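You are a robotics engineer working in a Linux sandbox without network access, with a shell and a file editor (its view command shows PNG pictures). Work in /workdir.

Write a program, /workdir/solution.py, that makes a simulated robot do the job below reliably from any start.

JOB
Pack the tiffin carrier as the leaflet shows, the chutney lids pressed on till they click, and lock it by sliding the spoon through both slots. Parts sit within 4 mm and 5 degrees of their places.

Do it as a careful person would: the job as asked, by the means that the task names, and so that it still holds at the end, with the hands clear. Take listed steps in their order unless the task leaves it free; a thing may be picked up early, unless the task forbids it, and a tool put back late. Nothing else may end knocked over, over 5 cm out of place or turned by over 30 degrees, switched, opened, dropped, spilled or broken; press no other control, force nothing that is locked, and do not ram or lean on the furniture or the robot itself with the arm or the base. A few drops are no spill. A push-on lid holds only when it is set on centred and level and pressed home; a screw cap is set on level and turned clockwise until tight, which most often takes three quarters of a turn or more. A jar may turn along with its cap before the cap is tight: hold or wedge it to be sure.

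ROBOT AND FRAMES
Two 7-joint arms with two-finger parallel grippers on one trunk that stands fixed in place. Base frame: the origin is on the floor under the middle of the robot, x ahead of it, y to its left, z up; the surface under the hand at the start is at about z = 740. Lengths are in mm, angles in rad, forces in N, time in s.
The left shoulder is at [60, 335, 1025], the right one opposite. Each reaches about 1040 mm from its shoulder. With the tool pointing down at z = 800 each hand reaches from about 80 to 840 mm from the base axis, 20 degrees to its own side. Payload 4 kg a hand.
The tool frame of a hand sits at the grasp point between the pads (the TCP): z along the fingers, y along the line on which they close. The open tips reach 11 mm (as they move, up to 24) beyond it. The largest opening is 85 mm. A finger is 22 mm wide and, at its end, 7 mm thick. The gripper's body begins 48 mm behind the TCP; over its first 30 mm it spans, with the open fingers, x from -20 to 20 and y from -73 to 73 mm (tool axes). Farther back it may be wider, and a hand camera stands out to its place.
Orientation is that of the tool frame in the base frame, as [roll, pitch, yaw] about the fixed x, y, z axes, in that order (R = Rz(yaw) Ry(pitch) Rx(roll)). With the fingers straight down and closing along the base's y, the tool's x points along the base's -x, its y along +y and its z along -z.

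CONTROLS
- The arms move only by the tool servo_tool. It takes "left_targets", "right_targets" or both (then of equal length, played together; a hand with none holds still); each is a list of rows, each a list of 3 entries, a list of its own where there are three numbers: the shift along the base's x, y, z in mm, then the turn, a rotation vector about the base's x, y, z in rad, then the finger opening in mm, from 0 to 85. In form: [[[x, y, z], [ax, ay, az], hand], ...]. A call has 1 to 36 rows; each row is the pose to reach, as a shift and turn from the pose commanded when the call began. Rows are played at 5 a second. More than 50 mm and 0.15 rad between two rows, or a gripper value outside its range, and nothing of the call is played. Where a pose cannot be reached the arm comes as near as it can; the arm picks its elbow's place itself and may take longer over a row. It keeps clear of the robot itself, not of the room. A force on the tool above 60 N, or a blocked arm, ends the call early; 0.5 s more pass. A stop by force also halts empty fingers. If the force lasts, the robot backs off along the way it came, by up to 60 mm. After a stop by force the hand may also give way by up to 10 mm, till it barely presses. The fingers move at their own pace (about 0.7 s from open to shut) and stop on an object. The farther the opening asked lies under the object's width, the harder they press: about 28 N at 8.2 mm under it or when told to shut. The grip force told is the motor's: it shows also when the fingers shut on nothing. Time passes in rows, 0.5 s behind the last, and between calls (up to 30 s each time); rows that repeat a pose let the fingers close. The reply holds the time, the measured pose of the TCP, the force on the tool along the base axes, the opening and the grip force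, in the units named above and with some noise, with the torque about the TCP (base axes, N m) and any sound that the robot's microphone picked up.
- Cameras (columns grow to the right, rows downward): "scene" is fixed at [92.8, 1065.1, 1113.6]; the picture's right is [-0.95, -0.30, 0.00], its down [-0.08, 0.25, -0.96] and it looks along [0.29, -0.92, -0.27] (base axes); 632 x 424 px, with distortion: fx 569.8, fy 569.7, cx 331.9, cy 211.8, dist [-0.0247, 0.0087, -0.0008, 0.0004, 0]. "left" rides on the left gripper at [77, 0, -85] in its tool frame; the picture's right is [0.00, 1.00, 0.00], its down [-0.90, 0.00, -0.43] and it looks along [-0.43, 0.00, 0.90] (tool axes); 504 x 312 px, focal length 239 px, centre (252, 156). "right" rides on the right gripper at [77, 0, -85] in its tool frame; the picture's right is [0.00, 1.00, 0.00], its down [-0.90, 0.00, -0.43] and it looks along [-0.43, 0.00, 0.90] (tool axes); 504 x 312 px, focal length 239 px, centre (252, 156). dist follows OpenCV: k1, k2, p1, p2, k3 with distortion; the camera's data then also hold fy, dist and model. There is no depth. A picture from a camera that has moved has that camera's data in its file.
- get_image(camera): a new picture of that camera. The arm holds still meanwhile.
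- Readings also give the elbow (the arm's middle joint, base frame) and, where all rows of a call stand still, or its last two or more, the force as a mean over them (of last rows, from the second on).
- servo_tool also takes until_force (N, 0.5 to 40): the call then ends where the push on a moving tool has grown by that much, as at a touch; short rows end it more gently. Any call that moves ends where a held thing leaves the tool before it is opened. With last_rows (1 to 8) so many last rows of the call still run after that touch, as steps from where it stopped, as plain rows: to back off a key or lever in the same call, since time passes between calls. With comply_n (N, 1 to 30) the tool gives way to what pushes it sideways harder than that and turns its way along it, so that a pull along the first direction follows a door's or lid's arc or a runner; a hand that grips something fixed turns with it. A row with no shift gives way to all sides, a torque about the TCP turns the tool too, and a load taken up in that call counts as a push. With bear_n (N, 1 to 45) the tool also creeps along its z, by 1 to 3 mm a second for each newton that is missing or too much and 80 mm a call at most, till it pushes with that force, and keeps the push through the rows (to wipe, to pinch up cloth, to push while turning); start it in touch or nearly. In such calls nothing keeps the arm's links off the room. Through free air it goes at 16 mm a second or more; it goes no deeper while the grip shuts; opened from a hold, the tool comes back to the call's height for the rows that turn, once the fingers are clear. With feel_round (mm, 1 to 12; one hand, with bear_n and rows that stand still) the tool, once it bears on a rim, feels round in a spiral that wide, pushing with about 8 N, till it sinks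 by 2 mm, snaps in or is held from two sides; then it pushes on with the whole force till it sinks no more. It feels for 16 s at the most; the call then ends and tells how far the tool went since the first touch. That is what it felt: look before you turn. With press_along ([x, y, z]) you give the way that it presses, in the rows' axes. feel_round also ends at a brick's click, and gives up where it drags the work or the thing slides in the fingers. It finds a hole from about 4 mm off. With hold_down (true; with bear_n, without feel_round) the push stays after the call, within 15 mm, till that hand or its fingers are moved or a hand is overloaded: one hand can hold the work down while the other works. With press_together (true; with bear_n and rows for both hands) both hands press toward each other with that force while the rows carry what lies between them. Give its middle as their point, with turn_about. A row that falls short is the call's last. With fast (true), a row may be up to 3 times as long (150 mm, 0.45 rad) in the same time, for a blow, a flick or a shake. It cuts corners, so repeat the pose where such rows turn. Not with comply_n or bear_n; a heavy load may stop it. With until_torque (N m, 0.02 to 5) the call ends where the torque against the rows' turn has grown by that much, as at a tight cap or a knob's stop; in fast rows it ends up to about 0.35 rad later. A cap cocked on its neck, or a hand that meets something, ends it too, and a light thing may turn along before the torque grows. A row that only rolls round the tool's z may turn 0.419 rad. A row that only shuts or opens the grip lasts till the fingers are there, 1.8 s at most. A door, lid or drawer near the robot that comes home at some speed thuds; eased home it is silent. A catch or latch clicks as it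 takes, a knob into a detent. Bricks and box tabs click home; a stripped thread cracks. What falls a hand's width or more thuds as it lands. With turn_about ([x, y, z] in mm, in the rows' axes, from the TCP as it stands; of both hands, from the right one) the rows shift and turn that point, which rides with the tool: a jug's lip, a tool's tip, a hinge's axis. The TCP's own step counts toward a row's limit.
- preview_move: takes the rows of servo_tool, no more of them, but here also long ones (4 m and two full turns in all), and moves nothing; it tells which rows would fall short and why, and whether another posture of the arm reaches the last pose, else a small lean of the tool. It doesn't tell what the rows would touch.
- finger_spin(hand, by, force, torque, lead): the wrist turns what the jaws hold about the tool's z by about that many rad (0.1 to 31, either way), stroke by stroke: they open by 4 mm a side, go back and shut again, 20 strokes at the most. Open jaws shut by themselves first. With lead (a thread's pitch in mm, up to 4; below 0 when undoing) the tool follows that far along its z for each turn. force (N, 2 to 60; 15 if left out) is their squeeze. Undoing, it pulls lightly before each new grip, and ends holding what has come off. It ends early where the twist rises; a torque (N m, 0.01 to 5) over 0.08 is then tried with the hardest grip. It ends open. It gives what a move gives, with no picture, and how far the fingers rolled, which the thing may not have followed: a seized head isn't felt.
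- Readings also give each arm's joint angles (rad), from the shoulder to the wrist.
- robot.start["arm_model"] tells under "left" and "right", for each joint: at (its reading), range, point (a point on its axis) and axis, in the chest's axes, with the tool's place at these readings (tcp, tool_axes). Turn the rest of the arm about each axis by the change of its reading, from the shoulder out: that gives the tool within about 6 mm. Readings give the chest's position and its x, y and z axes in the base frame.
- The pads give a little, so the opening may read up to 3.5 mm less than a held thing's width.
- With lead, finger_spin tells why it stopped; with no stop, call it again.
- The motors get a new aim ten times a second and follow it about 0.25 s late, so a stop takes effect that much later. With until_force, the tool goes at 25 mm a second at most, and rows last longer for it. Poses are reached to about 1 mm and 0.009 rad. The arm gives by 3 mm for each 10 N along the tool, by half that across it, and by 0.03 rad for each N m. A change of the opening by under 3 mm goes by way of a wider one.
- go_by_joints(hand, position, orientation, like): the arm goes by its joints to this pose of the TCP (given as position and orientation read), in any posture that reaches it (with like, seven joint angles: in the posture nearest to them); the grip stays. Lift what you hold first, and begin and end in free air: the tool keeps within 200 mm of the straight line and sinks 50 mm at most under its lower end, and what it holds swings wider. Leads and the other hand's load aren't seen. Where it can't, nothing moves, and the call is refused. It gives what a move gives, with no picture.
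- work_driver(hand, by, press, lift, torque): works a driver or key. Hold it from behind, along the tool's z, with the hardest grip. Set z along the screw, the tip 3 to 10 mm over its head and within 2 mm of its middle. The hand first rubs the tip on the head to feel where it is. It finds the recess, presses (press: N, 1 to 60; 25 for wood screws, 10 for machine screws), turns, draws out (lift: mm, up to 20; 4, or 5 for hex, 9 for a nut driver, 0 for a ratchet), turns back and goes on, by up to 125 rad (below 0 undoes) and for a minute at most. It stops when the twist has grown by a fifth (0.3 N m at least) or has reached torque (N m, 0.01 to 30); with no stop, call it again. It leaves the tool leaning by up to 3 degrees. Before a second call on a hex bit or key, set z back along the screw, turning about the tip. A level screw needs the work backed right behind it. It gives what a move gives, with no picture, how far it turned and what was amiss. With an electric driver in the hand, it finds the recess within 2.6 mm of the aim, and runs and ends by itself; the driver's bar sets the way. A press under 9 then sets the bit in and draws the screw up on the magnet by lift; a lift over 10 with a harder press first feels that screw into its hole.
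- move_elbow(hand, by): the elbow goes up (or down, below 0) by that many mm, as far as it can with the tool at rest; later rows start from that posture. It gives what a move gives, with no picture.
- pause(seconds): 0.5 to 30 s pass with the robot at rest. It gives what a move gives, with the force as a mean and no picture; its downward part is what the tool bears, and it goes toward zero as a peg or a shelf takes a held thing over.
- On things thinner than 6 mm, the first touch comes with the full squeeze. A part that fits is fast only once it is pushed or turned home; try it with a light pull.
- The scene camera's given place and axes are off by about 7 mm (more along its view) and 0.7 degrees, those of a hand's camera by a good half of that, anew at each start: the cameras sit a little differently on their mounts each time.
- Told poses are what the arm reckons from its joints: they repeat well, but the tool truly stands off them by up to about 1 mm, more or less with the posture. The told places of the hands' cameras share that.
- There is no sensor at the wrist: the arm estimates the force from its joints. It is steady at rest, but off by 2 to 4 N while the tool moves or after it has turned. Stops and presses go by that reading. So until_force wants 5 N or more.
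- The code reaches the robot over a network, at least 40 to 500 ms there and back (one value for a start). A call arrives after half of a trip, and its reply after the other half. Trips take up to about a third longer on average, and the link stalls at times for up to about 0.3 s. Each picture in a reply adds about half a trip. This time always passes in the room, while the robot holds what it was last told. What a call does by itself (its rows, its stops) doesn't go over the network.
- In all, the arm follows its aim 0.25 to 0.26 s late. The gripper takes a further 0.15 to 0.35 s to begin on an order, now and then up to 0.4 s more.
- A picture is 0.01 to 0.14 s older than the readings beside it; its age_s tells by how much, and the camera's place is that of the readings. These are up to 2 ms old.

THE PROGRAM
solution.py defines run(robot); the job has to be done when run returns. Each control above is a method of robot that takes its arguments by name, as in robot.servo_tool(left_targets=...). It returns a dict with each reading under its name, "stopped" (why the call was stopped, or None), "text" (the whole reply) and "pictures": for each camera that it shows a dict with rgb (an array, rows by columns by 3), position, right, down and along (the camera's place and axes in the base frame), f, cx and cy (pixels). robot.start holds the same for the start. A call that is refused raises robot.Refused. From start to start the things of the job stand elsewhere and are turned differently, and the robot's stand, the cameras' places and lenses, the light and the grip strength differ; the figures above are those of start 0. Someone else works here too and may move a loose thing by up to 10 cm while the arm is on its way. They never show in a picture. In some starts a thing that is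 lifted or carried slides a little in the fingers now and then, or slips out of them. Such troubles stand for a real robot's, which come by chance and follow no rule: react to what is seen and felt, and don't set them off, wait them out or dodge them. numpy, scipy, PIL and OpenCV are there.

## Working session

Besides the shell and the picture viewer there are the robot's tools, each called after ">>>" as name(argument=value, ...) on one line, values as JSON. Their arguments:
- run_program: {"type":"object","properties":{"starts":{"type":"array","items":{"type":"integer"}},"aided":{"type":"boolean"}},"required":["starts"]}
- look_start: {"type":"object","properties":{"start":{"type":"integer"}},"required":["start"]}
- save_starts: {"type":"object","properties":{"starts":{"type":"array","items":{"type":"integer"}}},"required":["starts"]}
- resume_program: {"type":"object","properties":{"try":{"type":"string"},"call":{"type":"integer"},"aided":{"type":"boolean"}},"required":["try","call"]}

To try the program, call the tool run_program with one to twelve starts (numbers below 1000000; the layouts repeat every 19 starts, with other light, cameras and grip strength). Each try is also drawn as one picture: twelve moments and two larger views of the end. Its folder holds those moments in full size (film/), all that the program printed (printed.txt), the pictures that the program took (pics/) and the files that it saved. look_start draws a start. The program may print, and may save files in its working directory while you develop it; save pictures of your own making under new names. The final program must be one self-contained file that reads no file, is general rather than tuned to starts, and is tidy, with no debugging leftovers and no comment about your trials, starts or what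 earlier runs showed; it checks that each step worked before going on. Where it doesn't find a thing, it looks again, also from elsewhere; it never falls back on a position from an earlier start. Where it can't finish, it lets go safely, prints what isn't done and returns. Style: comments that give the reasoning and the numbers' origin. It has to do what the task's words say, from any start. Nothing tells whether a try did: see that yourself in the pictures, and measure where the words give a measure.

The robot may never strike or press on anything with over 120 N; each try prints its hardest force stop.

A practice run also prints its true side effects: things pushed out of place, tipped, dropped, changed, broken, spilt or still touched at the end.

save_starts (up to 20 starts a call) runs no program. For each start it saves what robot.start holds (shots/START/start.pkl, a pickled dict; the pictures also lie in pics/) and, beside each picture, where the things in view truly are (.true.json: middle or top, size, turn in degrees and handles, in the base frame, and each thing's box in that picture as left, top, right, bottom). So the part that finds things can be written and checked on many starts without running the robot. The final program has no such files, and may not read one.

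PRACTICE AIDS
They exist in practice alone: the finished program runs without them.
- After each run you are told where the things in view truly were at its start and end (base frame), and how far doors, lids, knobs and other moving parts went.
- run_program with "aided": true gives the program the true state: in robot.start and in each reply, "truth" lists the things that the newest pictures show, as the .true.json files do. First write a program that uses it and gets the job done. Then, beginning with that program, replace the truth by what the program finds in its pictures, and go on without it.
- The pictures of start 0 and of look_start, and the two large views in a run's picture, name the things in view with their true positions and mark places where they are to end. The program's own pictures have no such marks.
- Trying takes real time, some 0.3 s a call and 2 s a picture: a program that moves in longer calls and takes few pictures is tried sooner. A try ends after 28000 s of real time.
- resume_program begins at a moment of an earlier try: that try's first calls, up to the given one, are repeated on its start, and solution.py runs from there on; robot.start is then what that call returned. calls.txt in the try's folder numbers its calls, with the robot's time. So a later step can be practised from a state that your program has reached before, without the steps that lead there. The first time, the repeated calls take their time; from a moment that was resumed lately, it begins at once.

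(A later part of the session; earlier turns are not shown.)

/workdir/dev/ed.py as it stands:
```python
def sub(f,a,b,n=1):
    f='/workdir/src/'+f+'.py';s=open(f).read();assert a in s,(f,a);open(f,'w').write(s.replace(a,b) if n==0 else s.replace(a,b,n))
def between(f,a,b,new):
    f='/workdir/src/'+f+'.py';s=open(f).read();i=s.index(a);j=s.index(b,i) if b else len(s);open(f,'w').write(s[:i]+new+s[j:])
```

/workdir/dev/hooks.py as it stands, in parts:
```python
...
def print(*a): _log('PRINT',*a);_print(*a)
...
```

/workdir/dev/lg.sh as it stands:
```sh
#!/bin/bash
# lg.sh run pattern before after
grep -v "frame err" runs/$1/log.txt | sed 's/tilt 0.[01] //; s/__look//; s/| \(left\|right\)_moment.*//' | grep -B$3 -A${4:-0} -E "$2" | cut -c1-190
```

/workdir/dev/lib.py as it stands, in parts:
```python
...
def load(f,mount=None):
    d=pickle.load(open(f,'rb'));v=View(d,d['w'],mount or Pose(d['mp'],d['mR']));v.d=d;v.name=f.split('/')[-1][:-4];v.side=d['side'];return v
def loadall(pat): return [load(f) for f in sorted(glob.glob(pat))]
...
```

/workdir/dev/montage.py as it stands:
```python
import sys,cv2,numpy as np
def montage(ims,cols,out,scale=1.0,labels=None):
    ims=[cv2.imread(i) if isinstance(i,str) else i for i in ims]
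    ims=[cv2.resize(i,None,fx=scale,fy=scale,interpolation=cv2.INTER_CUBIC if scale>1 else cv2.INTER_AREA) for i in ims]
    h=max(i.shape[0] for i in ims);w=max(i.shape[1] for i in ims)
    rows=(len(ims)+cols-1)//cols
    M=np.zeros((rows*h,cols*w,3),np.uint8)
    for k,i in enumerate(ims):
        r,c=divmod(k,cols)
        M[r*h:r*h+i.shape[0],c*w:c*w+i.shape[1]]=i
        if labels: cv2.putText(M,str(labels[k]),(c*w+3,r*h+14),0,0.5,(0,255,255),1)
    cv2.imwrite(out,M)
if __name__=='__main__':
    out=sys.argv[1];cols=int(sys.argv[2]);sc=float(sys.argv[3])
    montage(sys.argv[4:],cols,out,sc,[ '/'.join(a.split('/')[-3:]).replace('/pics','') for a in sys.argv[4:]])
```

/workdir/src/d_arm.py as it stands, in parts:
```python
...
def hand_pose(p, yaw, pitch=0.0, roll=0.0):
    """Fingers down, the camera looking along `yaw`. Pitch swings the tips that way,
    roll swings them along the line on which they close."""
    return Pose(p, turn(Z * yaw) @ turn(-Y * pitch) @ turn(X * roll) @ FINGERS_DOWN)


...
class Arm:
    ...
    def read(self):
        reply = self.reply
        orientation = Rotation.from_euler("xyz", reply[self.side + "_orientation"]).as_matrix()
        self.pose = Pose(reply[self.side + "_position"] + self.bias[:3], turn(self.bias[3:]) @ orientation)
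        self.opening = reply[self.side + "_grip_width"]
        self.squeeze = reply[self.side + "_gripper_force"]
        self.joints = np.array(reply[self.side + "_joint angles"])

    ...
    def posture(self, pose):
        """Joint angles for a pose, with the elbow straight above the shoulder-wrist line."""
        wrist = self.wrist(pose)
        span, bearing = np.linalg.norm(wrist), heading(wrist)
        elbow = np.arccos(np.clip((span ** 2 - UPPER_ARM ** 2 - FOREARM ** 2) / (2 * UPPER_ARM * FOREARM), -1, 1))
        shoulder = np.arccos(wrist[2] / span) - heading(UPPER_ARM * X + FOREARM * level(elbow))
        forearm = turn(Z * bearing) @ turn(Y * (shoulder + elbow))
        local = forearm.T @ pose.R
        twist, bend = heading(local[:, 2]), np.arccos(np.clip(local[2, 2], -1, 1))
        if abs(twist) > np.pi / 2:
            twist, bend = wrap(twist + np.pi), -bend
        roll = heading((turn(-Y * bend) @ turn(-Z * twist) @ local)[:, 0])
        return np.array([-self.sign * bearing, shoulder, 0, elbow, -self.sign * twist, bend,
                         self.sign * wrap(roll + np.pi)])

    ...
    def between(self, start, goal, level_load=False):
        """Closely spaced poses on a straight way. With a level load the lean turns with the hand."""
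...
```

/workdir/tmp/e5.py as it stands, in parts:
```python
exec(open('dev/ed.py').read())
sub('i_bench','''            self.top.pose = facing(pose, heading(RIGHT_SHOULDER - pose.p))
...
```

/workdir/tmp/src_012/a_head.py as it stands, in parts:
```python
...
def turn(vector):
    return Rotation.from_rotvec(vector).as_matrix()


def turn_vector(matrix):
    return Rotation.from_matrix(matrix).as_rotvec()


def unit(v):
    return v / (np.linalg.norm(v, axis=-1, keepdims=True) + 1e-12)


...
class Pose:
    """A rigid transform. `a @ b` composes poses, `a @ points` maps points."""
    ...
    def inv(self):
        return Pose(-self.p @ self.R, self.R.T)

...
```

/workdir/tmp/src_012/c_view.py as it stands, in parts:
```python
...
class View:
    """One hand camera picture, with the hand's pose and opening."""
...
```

```bash
cd /workdir && grep -c "fell short" runs/01[0-3]*/log.txt | grep -v ":0"; cat dev/lib.py | head -30; cat > dev/t20.py <<'E'
import sys,glob,pickle
exec(open('dev/lib.py').read())
class R: start={s+k:v for s in('left','right') for k,v in{'_orientation':[0,0,0],'_position':np.zeros(3),'_grip_width':0,'_gripper_force':0,'_joint angles':[0]*7}.items()}
A={s:Arm(R,s) for s in('left','right')}
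rows=[]
for f in sorted(glob.glob('runs/01[23]_*/v*.pkl')):
    d=pickle.load(open(f,'rb'));a=A[d['side']]
    v=View(d,d['w'],Pose(d['mp'],d['mR']));m=a.posture(v.tool);q=d['q']
    rows.append((f,q,m,v.tool.p))
pickle.dump(rows,open('tmp/q.pkl','wb'))
np.set_printoptions(precision=2,suppress=True,linewidth=200)
print(len(rows))
for f,q,m,p in rows:
    if abs(q[6])>2.7 or abs(q[2])>.75 or abs(q[4])>2: print(f[5:40],q,m,p.round())
E
python dev/t20.py | head -60; python -c "
import pickle;d=pickle.load(open('shots/0/start.pkl','rb'));print(d['arm_model']['left'])"
```

```text
runs/010_start0/log.txt:1
runs/011_start3/log.txt:2
runs/011_start6/log.txt:2
runs/011_start8/log.txt:1
runs/011_start9/log.txt:6
runs/012_start38/log.txt:6
runs/012_start40/log.txt:6
runs/012_start41/log.txt:4
runs/012_start45/log.txt:2
runs/013_start47/log.txt:6
import glob,pickle,sys,time,os
DBG={};PADW=3
for _f in sorted(glob.glob('/workdir/src/[a-y]_*.py')): exec(compile(open(_f).read(),_f,'exec'))
np.set_printoptions(precision=2,suppress=True,linewidth=200)
sys.path.insert(0,'/workdir/dev')
from montage import montage
def load(f,mount=None):
    d=pickle.load(open(f,'rb'));v=View(d,d['w'],mount or Pose(d['mp'],d['mR']));v.d=d;v.name=f.split('/')[-1][:-4];v.side=d['side'];return v
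def loadall(pat): return [load(f) for f in sorted(glob.glob(pat))]
def overlay(v,sets,scale=3,box=None,gamma=1):
    im=cv2.resize(v.rgb[...,::-1],None,fx=scale,fy=scale,interpolation=cv2.INTER_CUBIC).clip(0,255)
    im=(255*(im/255)**gamma).astype(np.uint8).copy()
    cols=[(0,0,255),(0,255,0),(255,0,255),(0,255,255),(255,255,0),(255,0,0)]
    allp=[]
    for k,P in enumerate(sets):
        P=np.asarray(P,float)
        if P.ndim==3: P=P[:,0]
        uv=v.project(P) if P.shape[-1]==3 else P
        allp.append(uv.reshape(-1,2))
        for u in uv.reshape(-1,2):
            if abs(u).max()<3000: cv2.circle(im,tuple((((u+.5)*scale-.5)*16).astype(int).tolist()),12,cols[k%6],-1,cv2.LINE_AA,4)
    if isinstance(box,str):
        a=np.concatenate(allp);lo=np.clip(a.min(0)-15,0,[490,300]);hi=np.clip(a.max(0)+15,lo+10,[504,312]);box=[*lo,*hi]
    if box is not None: b=(np.array(box)*scale).astype(int);im=im[b[1]:b[3],b[0]:b[2]]
    return im
def tiles(ims,cols,out,size=400,labels=None):
    o=[]
    w,h=(size,size) if np.isscalar(size) else size
    for k,im in enumerate(ims):
        s=min(w/im.shape[1],h/im.shape[0]);r=cv2.resize(im,None,fx=s,fy=s,interpolation=cv2.INTER_AREA if s<1 else cv2.INTER_CUBIC)[:h,:w]
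1829
012_start38/v002_r_get_ready__look. [-0.07  0.21 -0.87  1.86  0.63  0.48  0.15] [ 0.68  0.13  0.    1.87 -0.22  0.41  0.49] [ 500.  -10. 1080.]
012_start38/v003_r_get_ready__look. [-0.29  0.34 -1.24  1.85  0.93  0.62  1.48] [ 0.68  0.14  0.    1.86 -0.21  0.43  2.07] [ 500.  -10. 1081.]
012_start38/v009_l_get_ready__look. [-0.83 -0.21 -0.86  2.13 -0.63  0.5  -0.14] [ 0.27 -0.14  0.    2.14 -0.02  0.4  -0.81] [ 480.  219. 1080.]
012_start38/v010_l_get_ready__look. [-1.26 -0.41 -1.04  2.12 -1.    0.74 -1.35] [ 0.28 -0.13  0.    2.14 -0.04  0.4  -2.41] [ 480.  219. 1080.]
012_start38/v011_l_overview__look.p [-1.31 -0.3  -1.61  1.8  -0.18  0.91 -0.29] [ 0.69  0.06  0.    1.82 -0.35  0.94 -0.86] [ 442.  130. 1070.]
012_start38/v013_l_overview__look.p [-0.65  0.14 -0.92  1.6   0.12  1.45 -0.28] [ 0.17  0.07  0.    1.63 -0.01  1.44 -0.17] [ 398.  280. 1095.]
012_start38/v071_l_overview__look.p [ 0.49 -0.13  0.82  1.96 -0.07  0.85  0.38] [-0.4  -0.07  0.    1.95  0.22  0.86  0.52] [ 442.  440. 1070.]
012_start38/v078_l_hover__look.pkl [ 1.18  0.65 -0.07  1.72  0.07  0.77 -2.79] [ 1.23  0.66  0.    1.7  -0.    0.78 -2.74] [ 219. -116.  825.]
012_start39/v002_r_get_ready__look. [-0.05  0.2  -0.85  1.87  0.61  0.47  0.15] [ 0.68  0.13  0.    1.88 -0.2   0.41  0.5 ] [ 500.  -11. 1081.]
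012_start39/v003_r_get_ready__look. [-0.28  0.33 -1.23  1.86  0.95  0.61  1.45] [ 0.69  0.14  0.    1.87 -0.24  0.41  2.04] [ 501.  -10. 1079.]
012_start39/v009_l_get_ready__look. [-0.83 -0.21 -0.86  2.13 -0.63  0.49 -0.14] [ 0.27 -0.14  0.    2.15 -0.01  0.39 -0.79] [ 479.  221. 1080.]
012_start39/v010_l_get_ready__look. [-1.25 -0.39 -1.05  2.12 -0.98  0.72 -1.37] [ 0.27 -0.13  0.    2.14 -0.01  0.4  -2.37] [ 480.  220. 1080.]
012_start39/v011_l_overview__look.p [-1.31 -0.29 -1.62  1.8  -0.18  0.91 -0.29] [ 0.68  0.05  0.    1.83 -0.34  0.93 -0.84] [ 441.  131. 1070.]
012_start39/v013_l_overview__look.p [-0.67  0.15 -0.95  1.6   0.13  1.45 -0.29] [ 0.16  0.07  0.    1.63 -0.    1.44 -0.17] [ 398.  281. 1095.]
012_start39/v080_l_overview__look.p [ 0.6  -0.24  0.75  2.03  0.13  0.85  0.11] [-0.34 -0.15  0.    2.02  0.18  0.86  0.42] [ 417.  414. 1070.]
012_start39/v110_l_overview__look.p [ 0.8  -0.3   0.88  2.03  0.24  0.87  0.  ] [-0.35 -0.15  0.    2.02  0.2   0.86  0.45] [ 417.  415. 1070.]
012_start40/v002_r_get_ready__look. [-0.06  0.21 -0.86  1.85  0.62  0.49  0.15] [ 0.69  0.14  0.    1.87 -0.22  0.42  0.49] [ 500.   -9. 1081.]
012_start40/v003_r_get_ready__look. [-0.31  0.35 -1.26  1.85  0.94  0.61  1.47] [ 0.68  0.14  0.    1.87 -0.18  0.42  2.1 ] [ 500.  -10. 1080.]
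012_start40/v009_l_get_ready__look. [-0.81 -0.21 -0.84  2.13 -0.63  0.49 -0.14] [ 0.27 -0.14  0.    2.15 -0.    0.39 -0.79] [ 479.  220. 1080.]
012_start40/v010_l_get_ready__look. [-1.26 -0.39 -1.05  2.11 -0.98  0.72 -1.37] [ 0.27 -0.13  0.    2.14 -0.01  0.41 -2.37] [ 480.  220. 1080.]
012_start40/v011_l_overview__look.p [-1.31 -0.29 -1.63  1.8  -0.17  0.91 -0.31] [ 0.69  0.05  0.    1.83 -0.34  0.94 -0.85] [ 441.  130. 1070.]
012_start40/v013_l_overview__look.p [-0.68  0.16 -0.96  1.6   0.13  1.46 -0.29] [ 0.16  0.08  0.    1.62 -0.    1.45 -0.17] [ 398.  280. 1095.]
012_start41/v002_r_get_ready__look. [-0.07  0.21 -0.87  1.86  0.62  0.48  0.16] [ 0.68  0.13  0.    1.87 -0.2   0.42  0.51] [ 500.  -10. 1080.]
012_start41/v003_r_get_ready__look. [-0.29  0.35 -1.25  1.85  0.95  0.62  1.46] [ 0.68  0.14  0.    1.87 -0.21  0.42  2.08] [ 500.  -10. 1079.]
012_start41/v009_l_get_ready__look. [-0.84 -0.22 -0.87  2.12 -0.61  0.5  -0.16] [ 0.29 -0.13  0.    2.14 -0.05  0.41 -0.85] [ 479.  219. 1080.]
012_start41/v010_l_get_ready__look. [-1.26 -0.41 -1.04  2.12 -1.    0.74 -1.35] [ 0.28 -0.13  0.    2.14 -0.03  0.41 -2.4 ] [ 480.  219. 1081.]
012_start41/v011_l_overview__look.p [-1.29 -0.3  -1.59  1.81 -0.19  0.9  -0.28] [ 0.69  0.05  0.    1.83 -0.34  0.93 -0.85] [ 442.  130. 1070.]
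012_start41/v013_l_overview__look.p [-0.69  0.15 -0.95  1.61  0.12  1.45 -0.27] [ 0.16  0.07  0.    1.63  0.    1.44 -0.16] [ 398.  280. 1095.]
012_start41/v106_l_overview__look.p [ 0.93 -0.06  1.37  1.9  -0.18  0.86  0.55] [-0.45  0.01  0.    1.87  0.25  0.87  0.57] [ 467.  465. 1070.]
012_start41/v107_l_overview__look.p [ 0.99  0.18  1.13  1.6  -0.17  1.46  0.15] [ 0.08  0.12  0.    1.57  0.    1.45 -0.08] [ 423.  305. 1095.]
012_start42/v000_r_get_ready__look. [ 0.48  0.13 -0.21  1.87  0.28  0.43 -2.7 ] [ 0.69  0.13  0.    1.87 -0.22  0.42 -2.65] [ 500.   -9. 1081.]
012_start42/v002_r_get_ready__look. [-0.06  0.21 -0.86  1.87  0.62  0.47  0.16] [ 0.68  0.13  0.    1.88 -0.19  0.4   0.52] [ 500.   -9. 1080.]
012_start42/v003_r_get_ready__look. [-0.3   0.34 -1.24  1.86  0.95  0.61  1.45] [ 0.68  0.13  0.    1.87 -0.21  0.41  2.07] [ 501.  -10. 1080.]
012_start42/v009_l_get_ready__look. [-0.84 -0.22 -0.86  2.12 -0.63  0.51 -0.14] [ 0.28 -0.13  0.    2.14 -0.04  0.4  -0.84] [ 481.  217. 1080.]
012_start42/v010_l_get_ready__look. [-1.25 -0.4  -1.03  2.12 -0.99  0.73 -1.36] [ 0.28 -0.13  0.    2.14 -0.05  0.4  -2.42] [ 481.  219. 1080.]
012_start42/v011_l_overview__look.p [-1.3  -0.3  -1.6   1.8  -0.18  0.92 -0.29] [ 0.69  0.06  0.    1.82 -0.34  0.94 -0.85] [ 441.  130. 1069.]
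012_start42/v013_l_overview__look.p [-0.67  0.14 -0.93  1.6   0.12  1.45 -0.27] [ 0.16  0.07  0.    1.63  0.    1.44 -0.17] [ 397.  280. 1094.]
012_start42/v079_l_overview__look.p [ 0.43 -0.12  0.77  1.96 -0.09  0.85  0.4 ] [-0.4  -0.07  0.    1.95  0.22  0.86  0.51] [ 442.  440. 1070.]
012_start42/v097_l_overview__look.p [ 0.62 -0.26  0.77  2.03  0.14  0.86  0.1 ] [-0.34 -0.15  0.    2.02  0.18  0.85  0.43] [ 417.  415. 1070.]
012_start42/v106_l_overview__look.p [ 0.57 -0.15  0.88  1.96 -0.04  0.85  0.35] [-0.4  -0.07  0.    1.95  0.22  0.86  0.5 ] [ 442.  439. 1070.]
012_start43/v000_r_get_ready__look. [ 0.48  0.13 -0.21  1.87  0.29  0.42 -2.71] [ 0.68  0.13  0.    1.87 -0.22  0.42 -2.65] [ 500.  -11. 1080.]
012_start43/v002_r_get_ready__look. [-0.07  0.21 -0.87  1.85  0.61  0.49  0.17] [ 0.68  0.14  0.    1.87 -0.19  0.42  0.53] [ 501.  -11. 1080.]
012_start43/v003_r_get_ready__look. [-0.3   0.35 -1.25  1.85  0.94  0.62  1.46] [ 0.68  0.14  0.    1.87 -0.19  0.42  2.09] [ 500.   -9. 1080.]
012_start43/v009_l_get_ready__look. [-0.85 -0.22 -0.88  2.12 -0.63  0.5  -0.15] [ 0.27 -0.14  0.    2.14 -0.02  0.4  -0.82] [ 480.  220. 1080.]
012_start43/v010_l_get_ready__look. [-1.26 -0.41 -1.05  2.12 -0.99  0.73 -1.37] [ 0.28 -0.13  0.    2.14 -0.05  0.41 -2.42] [ 480.  220. 1080.]
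012_start43/v011_l_overview__look.p [-1.31 -0.3  -1.61  1.8  -0.19  0.91 -0.29] [ 0.69  0.06  0.    1.82 -0.34  0.94 -0.85] [ 442.  131. 1070.]
012_start43/v013_l_overview__look.p [-0.67  0.14 -0.93  1.61  0.11  1.44 -0.27] [ 0.16  0.07  0.    1.63  0.    1.44 -0.16] [ 398.  281. 1095.]
012_start43/v118_l_overview__look.p [ 0.45 -0.13  0.77  1.97 -0.07  0.84  0.38] [-0.4  -0.07  0.    1.95  0.22  0.85  0.51] [ 443.  441. 1071.]
012_start44/v002_r_get_ready__look. [-0.05  0.21 -0.85  1.86  0.63  0.48  0.14] [ 0.69  0.13  0.    1.88 -0.23  0.41  0.49] [ 500.  -10. 1080.]
012_start44/v003_r_get_ready__look. [-0.28  0.33 -1.23  1.85  0.94  0.61  1.46] [ 0.69  0.13  0.    1.87 -0.23  0.42  2.05] [ 500.  -10. 1081.]
012_start44/v009_l_get_ready__look. [-0.82 -0.22 -0.85  2.13 -0.63  0.5  -0.15] [ 0.27 -0.13  0.    2.14 -0.02  0.4  -0.82] [ 480.  220. 1080.]
012_start44/v010_l_get_ready__look. [-1.25 -0.4  -1.03  2.13 -1.    0.73 -1.34] [ 0.27 -0.13  0.    2.14 -0.01  0.4  -2.36] [ 481.  220. 1080.]
012_start44/v011_l_overview__look.p [-1.28 -0.31 -1.58  1.81 -0.19  0.9  -0.29] [ 0.69  0.06  0.    1.83 -0.35  0.94 -0.86] [ 442.  130. 1070.]
012_start44/v013_l_overview__look.p [-0.64  0.14 -0.9   1.61  0.1   1.45 -0.26] [ 0.16  0.08  0.    1.62  0.    1.45 -0.16] [ 398.  280. 1095.]
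012_start44/v062_l_overview__look.p [ 0.71 -0.29  0.83  2.04  0.2   0.87  0.04] [-0.34 -0.15  0.    2.02  0.19  0.86  0.43] [ 417.  415. 1070.]
012_start44/v131_l_overview__look.p [ 0.52 -0.03  0.98  1.9  -0.23  0.87  0.58] [-0.45  0.01  0.    1.88  0.25  0.86  0.57] [ 467.  464. 1070.]
012_start45/v002_r_get_ready__look. [-0.05  0.21 -0.85  1.86  0.63  0.48  0.15] [ 0.69  0.13  0.    1.87 -0.22  0.42  0.49] [ 500.  -10. 1080.]
012_start45/v003_r_get_ready__look. [-0.29  0.34 -1.24  1.85  0.94  0.62  1.46] [ 0.68  0.14  0.    1.87 -0.21  0.42  2.06] [ 500.  -10. 1080.]
012_start45/v009_l_get_ready__look. [-0.82 -0.21 -0.86  2.12 -0.61  0.49 -0.17] [ 0.28 -0.14  0.    2.14 -0.04  0.4  -0.83] [ 478.  220. 1080.]
{'at': [-0.06545, 0.22218, -0.5606, 1.51128, 0.11868, 1.43972, 2.64138], 'range': [[-3.05433, 3.05433], [-2.19911, 2.19911], [-3.05433, 3.05433], [0.03491, 2.53073], [-3.05433, 3.05433], [-2.04204, 2.04204], [-3.05433, 3.05433]], 'point': [[60.0, 330.0, -128.4], [59.6, 335.4, 0.0], [105.5, 344.8, 205.2], [148.8, 342.2, 411.2], [327.3, 237.6, 385.2], [419.5, 187.2, 371.6], [419.8, 186.9, 204.2]], 'axis': [[0.0, 0.0, -1.0], [-0.0654, 0.9979, 0.0], [0.2198, 0.0144, 0.9754], [0.4621, 0.8791, -0.1171], [0.8707, -0.4748, -0.1282], [0.4788, 0.8779, 0.0004], [0.0024, -0.0008, -1.0]], 'slides': [False, False, False, False, False, False, False], 'tcp': [420.1, 186.7, 62.1], 'tool_axes': [[-1.0, -0.0009, -0.0024], [-0.0009, 1.0, -0.0008], [0.0024, -0.0008, -1.0]]}
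```

```bash
cd /workdir && grep -m3 "no way" runs/013_start46/log.txt | cut -c1-500; dev/lg.sh 013_start46 "no way" 8 0 | head -10; echo; grep -E "WATCH|made out" runs/013_start40/log.txt | cut -c1-200 | head -20; tail -12 runs/013_start43/log.txt | cut -c1-200
```

```text
828s c455 PRINT it found no way there; nothing moved
954s c521 PRINT it found no way there; nothing moved
1079s c586 PRINT it found no way there; nothing moved
811s c444   grip 8.7 -> 10.8 17.8 F [-1.6, -0.9, 2.5]
813s c445   grip 5.6 -> 10.8 27.0 F [-1.5, -1.1, 0.6]
814s c446   grip 2.5 -> 10.8 26.9 F [-1.9, -1.5, 0.2]
817s c449 look v076_r_check_load [ 602.3 -258.8  828.1] [-90 -30   0] w 10.8 q3 -0.1
817s c449   held spoon 0.19 moved [ 0.  0. -0.] err [0.9 0.9 2. ] yaw 0.7 ttilt 0 dip -0.0
824s c453 look v077_r_check_load [ 405.9  -15.5 1018.1] [-89 -30   0] w 10.8 q3 -0.3
824s c453   held spoon 0.20 moved [-0.2 -0.  -0. ] err [0.2 0.1 2.4] yaw -0.4 ttilt 0 dip 0.3
824s c453   sight tiffin lid 0.55 [505.7  51.1 902.7] yaw -89.3 moved [1.2 0.4 0.7] [0. 0. 0.] err [0.7 0.1 0.7] yaw -0.3 ttilt 0 dip 0.0
828s c455 PRINT it found no way there; nothing moved
--

1002s c545 WATCH moved 0.0 aim [0. 0. 0.] tip [ 98.    0.8 188.7] dip -0.06 held [65.7  0.3 18.9] -30.0 ([459.0, 270.0, 845.0], -90.0, 0) ([463.0, 57.0, 927.0], -89.0, 0)
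1010s c552 WATCH moved 0.0 aim [0. 0. 0.] tip [ 78.3  -0.8 189.2] dip 0.17 held [65.6 -0.4 19.9] -29.77 ([459.0, 270.0, 845.0], -90.0, 0) ([462.0, 77.0, 927.0], -90.0, 0)
1016s c557 WATCH moved 0.0 aim [0. 0. 0.] tip [ 65.4   0.  190.1] dip 0.74 held [65.4 -0.4 21.3] -29.2 ([459.0, 270.0, 845.0], -90.0, 0) ([462.0, 90.0, 928.0], -90.0, 0)
1022s c562 WATCH moved 0.0 aim [0. 0. 0.] tip [ 44.6   1.1 189.1] dip 0.23 held [65.3 -0.4 22.3] -29.08 ([459.0, 270.0, 845.0], -90.0, 0) ([462.0, 111.0, 928.0], -89.0, 1)
1041s c570 PRINT the spoon can't be made out from the side
1175s c644 WATCH moved 0.0 aim [0. 0. 0.] tip [ 97.3   0.1 189.1] dip 0.14 held [65.8 -0.1 19.2] -30.0 ([459.0, 270.0, 845.0], -90.0, 0) ([463.0, 58.0, 927.0], -89.0, 1)
1183s c651 WATCH moved 0.0 aim [0. 0. 0.] tip [ 79.   -0.8 190.4] dip 0.76 held [65.7  0.1 20.3] -29.66 ([459.0, 270.0, 845.0], -90.0, 0) ([461.0, 76.0, 928.0], -89.0, 0)
1189s c656 WATCH moved 0.0 aim [0. 0. 0.] tip [ 65.7  -0.5 189.8] dip 0.07 held [65.7  0.1 20.3] -29.66 ([459.0, 270.0, 845.0], -90.0, 0) ([461.0, 89.0, 928.0], -89.0, 1)
1195s c661 WATCH moved 0.0 aim [0. 0. 0.] tip [ 44.1   0.4 187.9] dip -0.16 held [65.6  0.1 21.1] -29.43 ([459.0, 270.0, 845.0], -90.0, 0) ([462.0, 111.0, 928.0], -89.0, 1)
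1202s c666 WATCH moved 0.0 aim [0. 0. 0.] tip [ 22.1  -0.9 188.5] dip -0.39 held [65.6  0.1 20.8] -29.54 ([459.0, 270.0, 845.0], -90.0, 0) ([461.0, 133.0, 928.0], -89.0, 1)
1208s c671 WATCH moved 0.0 aim [0. 0. 0.] tip [ 10.5  -0.  189.3] dip -0.62 held [65.9  0.1 19.2] -30.23 ([459.0, 270.0, 845.0], -90.0, 0) ([461.0, 144.0, 929.0], -89.0, 1)
1214s c676 WATCH moved 0.0 aim [0. 0. 0.] tip [-14.4  -0.3 189.2] dip -0.05 held [66.   0.1 18.9] -30.57 ([459.0, 270.0, 845.0], -90.0, 0) ([461.0, 169.0, 927.0], -89.0, 0)
1221s c681 WATCH moved 0.0 aim [0. 0. 0.] tip [-39.6   0.2 189. ] dip -0.22 held [66.   0.1 18.4] -30.57 ([459.0, 270.0, 845.0], -90.0, 0) ([461.0, 195.0, 927.0], -89.0, 0)
1227s c686 WATCH moved 0.0 aim [0. 0. 0.] tip [-63.9   0.1 188.6] dip -0.27 held [66.   0.1 18.6] -30.57 ([459.0, 270.0, 845.0], -90.0, 0) ([460.0, 219.0, 927.0], -89.0, 1)
1233s c691 WATCH moved 0.0 aim [0. 0. 0.] tip [-77.7   0.1 189.4] dip -0.05 held [66.   0.1 18.6] -30.8 ([459.0, 270.0, 845.0], -90.0, 0) ([460.0, 233.0, 928.0], -90.0, 0)
1052s c655   grip 46.0 -> 46.5 0.0 F [0.7, 0.7, 1.1]
1056s c656   feel_to left 1.1 [-0.4  0.  -1.1] z 939.8 F [-0.3, 0.1, 1.2]
1057s c657   grip 33.8 -> 34.5 0.0 F [-0.7, -0.3, -0.6]
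1058s c658   grip 30.7 -> 32.1 1.5 F [-0.5, -0.4, -0.3]
1059s c659   grip 27.6 -> 32.1 13.7 F [-0.6, -0.2, 0.4]
1061s c660   feel_to left 0.3 [-0.3 -0.  -0. ] z 940.3 F [0.3, -0.2, -0.3]
1062s c661   grip 46.1 -> 45.9 0.0 F [0.2, -0.5, -0.3]
1071s c668 look v106_r_look_at__look [ 561.1  165.5 1040.2] [-105  -25    0] w 84.9 q3 -0.0
1071s c668   sight tiffin lid 0.58 [571.  217.1 904.3] yaw -93.9 tilt 0.0 moved [-0.1 -0.4  2.3] [-0.   0.   0.2] err [-2.  -1.9  2.3] yaw -0.9 ttilt 0 dip 0.0
1071s c668   frame err [-1.6 -2.  -0. ] yaw 0.4 ttilt 0 dip -0.0
1071s c668   sight spoon 0.50 [569.  198.1 927.3] yaw -94.0 tilt 0.0 moved [-1.1  1.3  0. ] [-0.  -0.  -0.4] err [-2.  -4.9  2.3] yaw 1.0 ttilt 0 dip -0.0
1080s c672 ELBOW [-0.1  0.1  0.5  1.5 -0.1  1.6  0.1]
```

```bash
cd /workdir && for r in 012_start38 012_start40 012_start41 012_start45; do echo == $r; grep -E "look |PLAN|fell short|ELBOW" runs/$r/log.txt | grep -B3 -m2 "fell short" | sed 's/__look//' | cut -c1-130; done
cat > dev/ik.py <<'E'
import pickle
_AM=pickle.load(open('/workdir/shots/0/start.pkl','rb'))['arm_model']
def fk(side,q):
    M=_AM[side];T=Pose((0,0,1024.8));P=[];A=[]
    for a,p,at,x in zip(M['axis'],M['point'],M['at'],q):
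        a=unit(np.array(a));P.append(T@p);A.append(T.R@a);R=turn(a*(x-at));T=T@Pose(p-R@p,R)
    return T@Pose(M['tcp'],Rotation.from_matrix(np.array(M['tool_axes']).T).as_matrix()),np.array(P),np.array(A)
def ik_path(side,q,path,W=np.ones(7)):
    q=np.array(q,float);lo,hi=np.array(_AM[side]['range']).T;out=[]
    for g in path:
        for _ in range(3):
            T,P,A=fk(side,q);J=np.r_[np.cross(A,T.p-P).T/1000,A.T]*W;e=np.r_[(g.p-T.p)/1000,turn_vector(g.R@T.R.T)]
            d=W*(J.T@np.linalg.solve(J@J.T+1e-5*np.eye(6),e));bad=(q+d<lo+.1)|(q+d>hi-.1+.07*(np.arange(7)==3))
            if bad.any(): J=J*~bad;d=W*(J.T@np.linalg.solve(J@J.T+1e-4*np.eye(6),e))
            q=np.clip(q+d,lo,hi)
        out.append((q,P[3],np.linalg.norm(e)))
    return out
class _R: start={s+k:v for s in('left','right') for k,v in{'_orientation':[0,0,0],'_position':np.zeros(3),'_grip_width':0,'_gripper_force':0,'_joint angles':[0]*7}.items()}
ARMS={s:Arm(_R,s) for s in('left','right')}
E
cat > dev/t21.py <<'E'
exec(open('dev/lib.py').read());exec(open('dev/ik.py').read())
for pat in ('runs/013_start47/v00[0-6]*.pkl','runs/013_start47/v03[0-2]*.pkl'):
  V=loadall(pat)
  for a,b in zip(V,V[1:]):
    arm=ARMS[a.side];path=arm.between(a.tool,b.tool)
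    print(b.name[:6],b.d['q'],ik_path(a.side,a.d['q'],path)[-1][0],arm.posture(b.tool),fk(a.side,b.d['q'])[1][3].round())
E
python dev/t21.py
```

```text
== 012_start38
1385s c674 PLAN green tin right direct 0.4 [0 0 0] goal [383.5 122.2 849.5] 0.0s real 2023
1391s c679 look v112_r_hover [258.  319.8 845.6] [-90   0   0] w 20.8 q3 -0.0
1399s c684 look v113_r_check_load [257.7 319.3 846.4] [-90   0   0] w 4.0 q3 -0.0
1404s c687 PRINT the right hand did not get there: it fell short
1409s c691 PRINT the right hand did not get there: it fell short
== 012_start40
1436s c700 look v112_r_overview [ 466.9  -14.8 1070.1] [-180  -25    0] w 85.2 q3 -0.1
1440s c703 look v113_r_overview [ 467.2 -295.2 1070.1] [180 -26   0] w 85.2 q3 0.2
1444s c706 look v114_r_overview [ 422.3 -145.2 1095.2] [180   0   0] w 85.2 q3 0.1
1476s c710 PRINT the right hand did not get there: it fell short
--
1519s c735 look v118_l_overview [ 416.7  104.3 1070.6] [180 -25   0] w 84.9 q3 -0.3
1524s c738 look v119_l_overview [ 417.1  415.4 1069.6] [-180  -26    0] w 84.9 q3 0.4
1527s c741 look v120_l_overview [ 373.3  255.3 1095.2] [180   0   0] w 84.9 q3 0.1
1548s c744 PRINT the left hand did not get there: it fell short
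== 012_start41
1260s c627 look v102_l_check_load [ 520.3  261.9 1006.1] [ 84 -13  24] w 45.2 q3 -0.4
1266s c631 look v103_l_check_load [529.2 268.5 935.7] [ 81 -11  29] w 45.2 q3 -0.4
1275s c637 look v104_l_check_load [536.3 272.2 909. ] [71  1 14] w 45.2 q3 -0.4
1280s c640 PRINT the left hand did not get there: it fell short
1286s c644 PRINT the left hand did not get there: it fell short
== 012_start45
351s c180 look v033_r_look_at [454.7 196.2 980.5] [-105  -26    0] w 85.3 q3 -0.1
363s c186 look v034_r_look_at [573.  140.1 870.9] [-90 -26   0] w 85.3 q3 -0.2
363s c186 PLAN pakoda right direct 18.9 [ -5 -22   0] goal [440.9 266.2 760.6] 0.0s real 601
370s c190 PRINT the right hand did not get there: it fell short
--
889s c437 ELBOW [ 0.7  0.8 -0.   0.8 -0.   1.2 -0.2]
893s c441 look v079_r_look_at [570.3 155.7 879.9] [-152  -14   -7] w 85.3 q3 0.0
893s c441 PLAN pakoda right direct 19.2 [  0 -22   0] goal [441.2 265.4 762.1] 0.0s real 1402
902s c445 PRINT the right hand did not get there: it fell short
v001_r [ 0.22  0.16 -0.51  1.87  0.41  0.44 -1.24] [ 0.2   0.16 -0.54  1.86  0.43  0.44 -1.25] [ 0.68  0.14  0.    1.87 -0.21  0.41 -1.07] [ 123. -322. 1441.]
v002_r [-0.07  0.21 -0.87  1.86  0.62  0.48  0.16] [-0.06  0.21 -0.86  1.86  0.62  0.48  0.16] [ 0.68  0.13  0.    1.87 -0.2   0.42  0.51] [ 143. -344. 1437.]
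v003_r [-0.3   0.35 -1.25  1.85  0.95  0.62  1.46] [-0.3   0.35 -1.25  1.85  0.94  0.62  1.46] [ 0.68  0.13  0.    1.87 -0.21  0.42  2.07] [ 188. -380. 1423.]
v004_r [ 0.38  0.24 -0.61  1.65  0.57  1.09 -1.17] [ 0.35  0.25 -0.65  1.64  0.58  1.1  -1.18] [ 0.87  0.2   0.    1.65 -0.39  1.03 -1.03] [ 154. -300. 1434.]
v005_r [-0.13 -0.12 -0.14  1.99 -0.01  0.83 -0.01] [-0.15 -0.12 -0.16  1.99 -0.02  0.83 -0.  ] [ 0.06 -0.12  0.    1.99 -0.04  0.83 -0.08] [   8. -329. 1442.]
v006_r [ 0.11  0.17 -0.4   1.53  0.07  1.46 -0.52] [ 0.11  0.17 -0.4   1.53  0.07  1.46 -0.52] [ 0.46  0.15  0.    1.54 -0.    1.45 -0.46] [ 129. -328. 1440.]
v031_l [ 1.54  0.55 -0.01  1.73  0.61  0.83 -1.7 ] [ 1.2   0.63 -0.55  1.71  0.93  1.02 -1.95] [ 1.56  0.56  0.    1.71 -0.6   0.83 -1.69] [  71.  110. 1384.]
v032_l [ 0.15  0.59 -1.01  2.06  0.22  0.45  2.84] [ 0.82  0.37 -0.07  2.08 -0.77  0.6  -2.51] [ 0.89  0.37  0.    2.07  0.8   0.61 -2.49] [ 287.  303. 1378.]
```

```bash
cd /workdir && cat dev/t13.py | head -40; cat dev/layouts.py | cut -c1-300; sed -n 110,203p src/h_parts.py; sed -n 1,75p src/c_view.py; nproc
```

```text
exec(open('/workdir/dev/lib.py').read())
class FR:
    Refused=OSError
    start={f'{s}_{k}':v for s in('left','right') for k,v in dict(orientation=[3.14,0,0],position=[0,0,0],grip_width=85,gripper_force=0,wrist_force=[0,0,0]).items()}
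for s in('left','right'): FR.start[s+'_joint angles']=[0]*7
def parts_of(B): return [B.frame,*B.tins.values(),B.cover,B.spoon,*B.pakodas,*B.eggs,*B.pots.values(),*B.caps.values()]
NM={'frame':'frame','red tin':'red-b','yellow tin':'yellow-b','green tin':'green-b','tiffin lid':'tiffin lid','spoon':'spoon','pakoda':'pakoda','egg':'egg','red pot':'tomato','green pot':'mint'}
def packer(s):
    P=Packer(FR);B=P.bench;f=f'tmp/bench{s}c.pkl'
    if not os.path.exists(f):
        run=sorted(glob.glob(f'runs/0*_start{s}'))[-1];V=[load(g) for g in sorted(glob.glob(run+'/v*.pkl'))[:15]];st=V[-1].d['state']
        V=[v for v in V if 'overview' in v.name]
        for v in V: v.remount(Pose(*st['arms'][v.side=='right'][0]))
        B.fixed=st['fixed'][st['fixed'][:,2]>760].astype(float);t0=time.time();B.note_trays(V);B.note_all(V)
        T=[t for v in V for t in v.d['truth'] or []];o=[]
        for p in parts_of(B):
            if p.pose is None: o.append(p.name+' MISSING')
            elif p.name in NM and T:
                t=min([t for t in T if NM[p.name] in t['name']],key=lambda t:apart(p.pose.p,t['centre']))
                o.append(f"{p.name[:3]} {apart(p.pose.p,t['centre']):.0f}/{wrap(p.pose.yaw/DEG-t['yaw'],360/min(p.turns,999)):.0f}")
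                if p.name=='egg': p.pose=Pose.flat(p.pose.p,t['yaw']*DEG,t['tilt']*DEG)
        print(s,', '.join(o),round(time.time()-t0))
        pickle.dump(dict(parts=[(p.pose.p,p.pose.R) if p.pose else None for p in parts_of(B)],fixed=B.fixed,trays={k:(v.p,v.R) for k,v in B.trays.items()}),open(f,'wb'))
    d=pickle.load(open(f,'rb'))
    for p,q in zip(parts_of(B),d['parts']): p.pose=Pose(*q) if q else None
    B.fixed=d['fixed'];B.trays={k:Pose(*v) for k,v in d['trays'].items()}
    for a in P.hands.arms: a.pose=a.home
    B.frame.pose = facing(B.frame.pose, heading(P.hands.right.shoulder - B.frame.pose.p))
    return P
def ypr(h):
    return (Rotation.from_matrix(h.R@FINGERS_DOWN.T).as_euler('ZYX')*[1,-1,1]/DEG).round().astype(int)
if __name__=='__main__':
  only=os.environ.get('ONLY','')
  for s in map(int,sys.argv[1:]):
    P=packer(s);B=P.bench;H=P.hands
    for step,*arg in [t for _,*u in P.steps() for t in ([(u[0],b.parts,b.places) for b in u[1]] if u[0]==P.fill else [u])]:
        if step==P.stack: parts,places=arg,[Pose((FRAME_FLOOR if B.top is B.frame else STACK_PITCH)*Z)]
        elif step==P.fill: parts,places=arg
        elif step==P.close_pot: parts,places=[B.caps[arg[0]]],[Pose(B.top.pose.inv@B.pots[arg[0]].pose.p+CAP_SEAT*Z)]
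        elif step==P.lock: parts,places=[B.spoon],[spoon_at(98)+(TABLE-B.top.pose.p[2])*Z]
_LAY=np.array([[383.0, 121.0, 9.0], [488.0, 157.0, -94.0], [459.0, 270.0, -90.0], [513.0, 226.0, -101.0], [420.0, 116.0, -91.0], [573.0, 219.0, -94.0], [558.0, 176.0, -95.0], [463.0, 228.0, -90.0], [505.0, 52.0, -90.0], [406.0, 211.0, -96.0], [491.0, 220.0, 111.0], [411.0, 108.0, -80.0], [401.0, 154
def _layout(B): return int(apart(_LAY,B.frame.pose.p).argmin())
        return [view.tinted(self.tint) for view in views] if self.tint else views

    def sight(self, views, guess, span, sweep, rise=0.2):
        """Search within `span` and `sweep` of a guess, then refine. Returns pose and score."""
        views = self.shown_in(views, guess)
        if not views:
            return guess, 0.0
        step = 2.0
        sweep = min(sweep, np.pi / self.turns)
        yaws = np.linspace(-sweep, sweep, 1 + 2 * int(np.ceil(sweep * self.radius / (1.6 * step))))
        pose = search_edges(views, self.model, guess, span, step, yaws)[0]
        return self.refine(views, pose, [4, 4, rise, 0.001, 0.001, 0.001 if self.turns == ROUND else 0.1])

    def refine(self, views, guess, slack):
        pose = fit_edges(views, self.model, guess, slack)
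        return pose, search_edges(views, self.model, pose, 0, 1.0, blur=1.0)[1]

    def sight_leaning(self, view, pose, score):
        """A steel part that was dropped may lean on something. Improve on a level sighting, if so."""
        leaning = pose
        for _ in range(2):
            leaning, better = self.refine([view], leaning, [3, 3, 8, 0.15, 0.15, 0.03])
        if better > score + 0.03 and leaning.tilt > 3 * DEG and leaning.p[2] > pose.p[2] + 1:
            return leaning, better
        return pose, score

    def colouring(self, view, pose):
        """How much of its tint shows where it would be at this pose, from 0 to 1."""
        inside = view.covered(pose @ self.surface) & view.clear > 0
        return view.tinted(self.tint).rgb[inside, 0].sum() / 120 / max(1, inside.sum())

    def sight_held(self, view, guess):
        """Like `sight`, between the fingers, where it may have slid down. They shade a coloured
        part, so its plain edges count too."""
        views = [view, view.tinted(self.tint)] if self.tint else [view]
        slid = max((search_edges(views, self.model, guess + -way * Z, 0 if self.tint else 3, 1.5)
                    for way in np.arange(0, 28, 1.5)), key=score_of)[0]
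        if self.model is spoon_model:  # too thin for its size to tell its height
            return self.refine(views, guess, [0.05, 0.5, 0.05, 1e-4, 1e-4, 0.02])
        if not self.tint:
            return self.refine(views, slid, [3, 3, 3, 0.05, 0.05, 0.05])
        # A small part's size tells its distance poorly, so height and place are not both left free.
        return max(self.refine(views, slid, [0.05, 0.05, 3, 0.001, 0.001, 0.001]),
                   self.refine(views, guess, [3, 3, 0.05, 0.001, 0.001, 0.001]), key=score_of)


def make_frame():
    heights = np.arange(6, UPRIGHT_TOP + 1, 4.0)
    halves = np.interp(heights, [197, UPRIGHT_TOP], [UPRIGHT_HALF, 4])
    uprights = [(x, half * share, z) for z, half in zip(heights, halves)
                for share in (0, 0.5, 1) for x in (UPRIGHT_IN, UPRIGHT_OUT)]
    surface = np.concatenate([np.unique(mirrored([uprights], X, Y), axis=0), lathe((FRAME_RADIUS, 8))])
    return Part("frame", surface, 2, model=frame_model)


def make_tin(colour):
    wall = lathe(*[(TIN_BORE, z) for z in (26, 36, 46, TIN_HEIGHT)],
                 *[(TIN_RADIUS, z) for z in (0, 14, 28, 42, TIN_HEIGHT)])
    tin = Part(colour + " tin", np.concatenate([wall, lug_edges(LUG_TOP)[::2, 0]]), 2, tin_grips(), tin_model(colour))
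    tin.finger_floor = FINGER_FLOOR if DIVIDERS[colour] else 0.0
    return tin


def make_cover():
    surface = np.concatenate([lathe((TIN_RADIUS, 0), (TIN_RADIUS, COVER_TOP), (KNOB_RADIUS, KNOB_TOP)),
                              lug_edges(COVER_TOP)[::2, 0]])
    grips = [pinch(15 * Z, 2 * KNOB_RADIUS, 6, yaw, pitch) for yaw in angles(180, 30)[1:] for pitch in angles(16, 8)]
    return Part("tiffin lid", surface, 2, grips, cover_model)


def make_pakoda():
    """Food gets half the squeeze that steel does, so as not to crush it."""
    return Part("pakoda", pakoda_surface(), 1, pakoda_grips(), silhouette(PAKODA_LUMPS), "pakoda", 14, pakoda_shoves())


def make_egg():
    return Part("egg", egg_surface(), 1, egg_grips(6), tint="egg", squeeze=14, nudges=egg_grips(2))


def make_pot(colour):
    surface = lathe((20.5, 0), (22.1, 2.5), (22.2, 12), (22.3, 22), (POT_RADIUS, POT_HEIGHT))
    return Part(colour + " pot", surface, ROUND, round_grips(POT_RADIUS, 23, 8, 24), tint=colour, squeeze=18)


def make_cap(colour):
    surface = lathe((CAP_RADIUS, 0), (CAP_RADIUS, 5), (CAP_RADIUS, CAP_HEIGHT))
    return Part(colour + " pot lid", surface, ROUND, round_grips(CAP_RADIUS, 6, 4.5, 16), tint=colour)


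def make_spoon():
    surface = np.concatenate([spoon_model(100 * Z)[:, 0], lathe((8, -BOWL_DEPTH)) + BOWL_X * X])
    return Part("spoon", surface, 1, spoon_grips(), spoon_model)


# ---------------------------------------------------------------- pictures

# The hand camera's nominal mount (right, down, along in tool axes).
CAMERA_TILT = 25.5 * DEG
MOUNT = Pose([77, 0, -85], turn(-CAMERA_TILT * Y) @ turn(90 * DEG * Z))


class View:
    """One hand camera picture, with the hand's pose and opening."""

    def __init__(self, picture, opening, mount):
        self.rgb = np.asarray(picture["rgb"], np.float32)
        self.f = picture["f"]
        # The stated centre counts from the pixel's corner, arrays from its middle.
        self.centre = np.array([picture["cx"], picture["cy"]]) - 0.5
        axes = np.transpose([picture["right"], picture["down"], picture["along"]])
        self.tool = Pose(picture["position"], turn(turn_vector(axes))) @ MOUNT.inv
        self.opening = opening
        self.edge_maps, self.tints = {}, {}
        self.remount(mount)

    def remount(self, mount):
        self.camera = self.tool @ mount
        self.clear = np.ones(self.rgb.shape[:2], np.uint8)
        for low, high in finger_boxes(self.opening):
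            self.clear &= 1 - self.covered(self.tool @ list(itertools.product(*zip(low, high))))

    def covered(self, points):
        """A mask of the pixels that a convex thing covers."""
        hull = cv2.convexHull(np.clip(self.project(points), -9999, 9999).round().astype(np.int32))
        return cv2.polylines(cv2.fillConvexPoly(np.zeros_like(self.clear), hull, 1), [hull], True, 1, 3)

    def only(self, clear):
        twin = copy.copy(self)
        twin.clear, twin.edge_maps, twin.tints = self.clear & clear, {}, {}
        return twin

    def past(self, points):
        """This view without the pixels that a held thing covers."""
        return self.only(1 - self.covered(points))

    def through(self, points):
        """What this view shows through an opening."""
        return self.only(self.covered(points))

    def project(self, points):
        local = self.camera.inv @ points
        return local[..., :2] / np.maximum(local[..., 2:], 1.0) * self.f + self.centre

    def rays(self, pixels):
        slopes = (np.asarray(pixels, float) - self.centre) / self.f
        return np.concatenate([slopes, np.ones_like(slopes[..., :1])], -1) @ self.camera.R.T

    def on_plane(self, pixels, point, normal=Z):
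        rays = self.rays(pixels)
        return self.camera.p + rays * ((point - self.camera.p) @ normal / (rays @ normal))[..., None]

    def sees(self, points):
        return sample(self.clear, self.project(points), cv2.INTER_NEAREST) > 0

    def chroma(self):
        """Log ratios red/green and green/blue, less those of the greyish background."""
        ratios = -np.diff(np.log(cv2.GaussianBlur(self.rgb, (0, 0), 0.6) + 8), axis=2)
        cast = np.median(ratios[(abs(ratios).max(2) < 0.25) & (self.clear > 0)], axis=0)
        return ratios - np.clip(cast, -0.08, 0.08)

    def tinted(self, tint):
        """This view with, as its first channel, how much of a tint each pixel has (0 to 120)."""
        if tint not in self.tints:
            share = self.chroma @ [1, 1j] / complex(*tint)
            amount = np.clip(share.real, 0, 1) * np.clip((38 - abs(np.angle(share, deg=True))) / 12, 0, 1)
            amount *= self.rgb.max(2) > 30
            near = cv2.blur(cv2.dilate(amount, np.ones((7, 7))), (3, 3))
            twin = self.tints[tint] = copy.copy(self)
2
```

```bash
cd /workdir && python - <<'E'
exec(open('dev/ed.py').read())
sub('d_arm',"0, elbow, -self.sign * twist, bend,","0, elbow, self.sign * twist, bend,")
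exec(open('dev/lib.py').read());exec(open('dev/ik.py').read())
for s,a in ARMS.items():
    h=hand_pose([420,50,900],2.5,.2,.4);q=a.posture(h);T=fk(s,q)[0];d=h.inv@T;print(s,q,d.p,turn_vector(d.R))
    q=np.array([0,.3,0,2,0,0,0]);A=fk(s,q)[2];print(A[4]@A[6])
E
```

```text
left [ 0.44  0.68  0.    1.47 -0.37  1.29  0.32] [3.55 4.77 1.87] [0. 0. 0.]
0.9999999989214075
right [ 0.75  0.98  0.    0.84 -0.11  1.75 -1.35] [-4.15 -4.63 -0.57] [-0.  0.  0.]
0.9999999991714337
```

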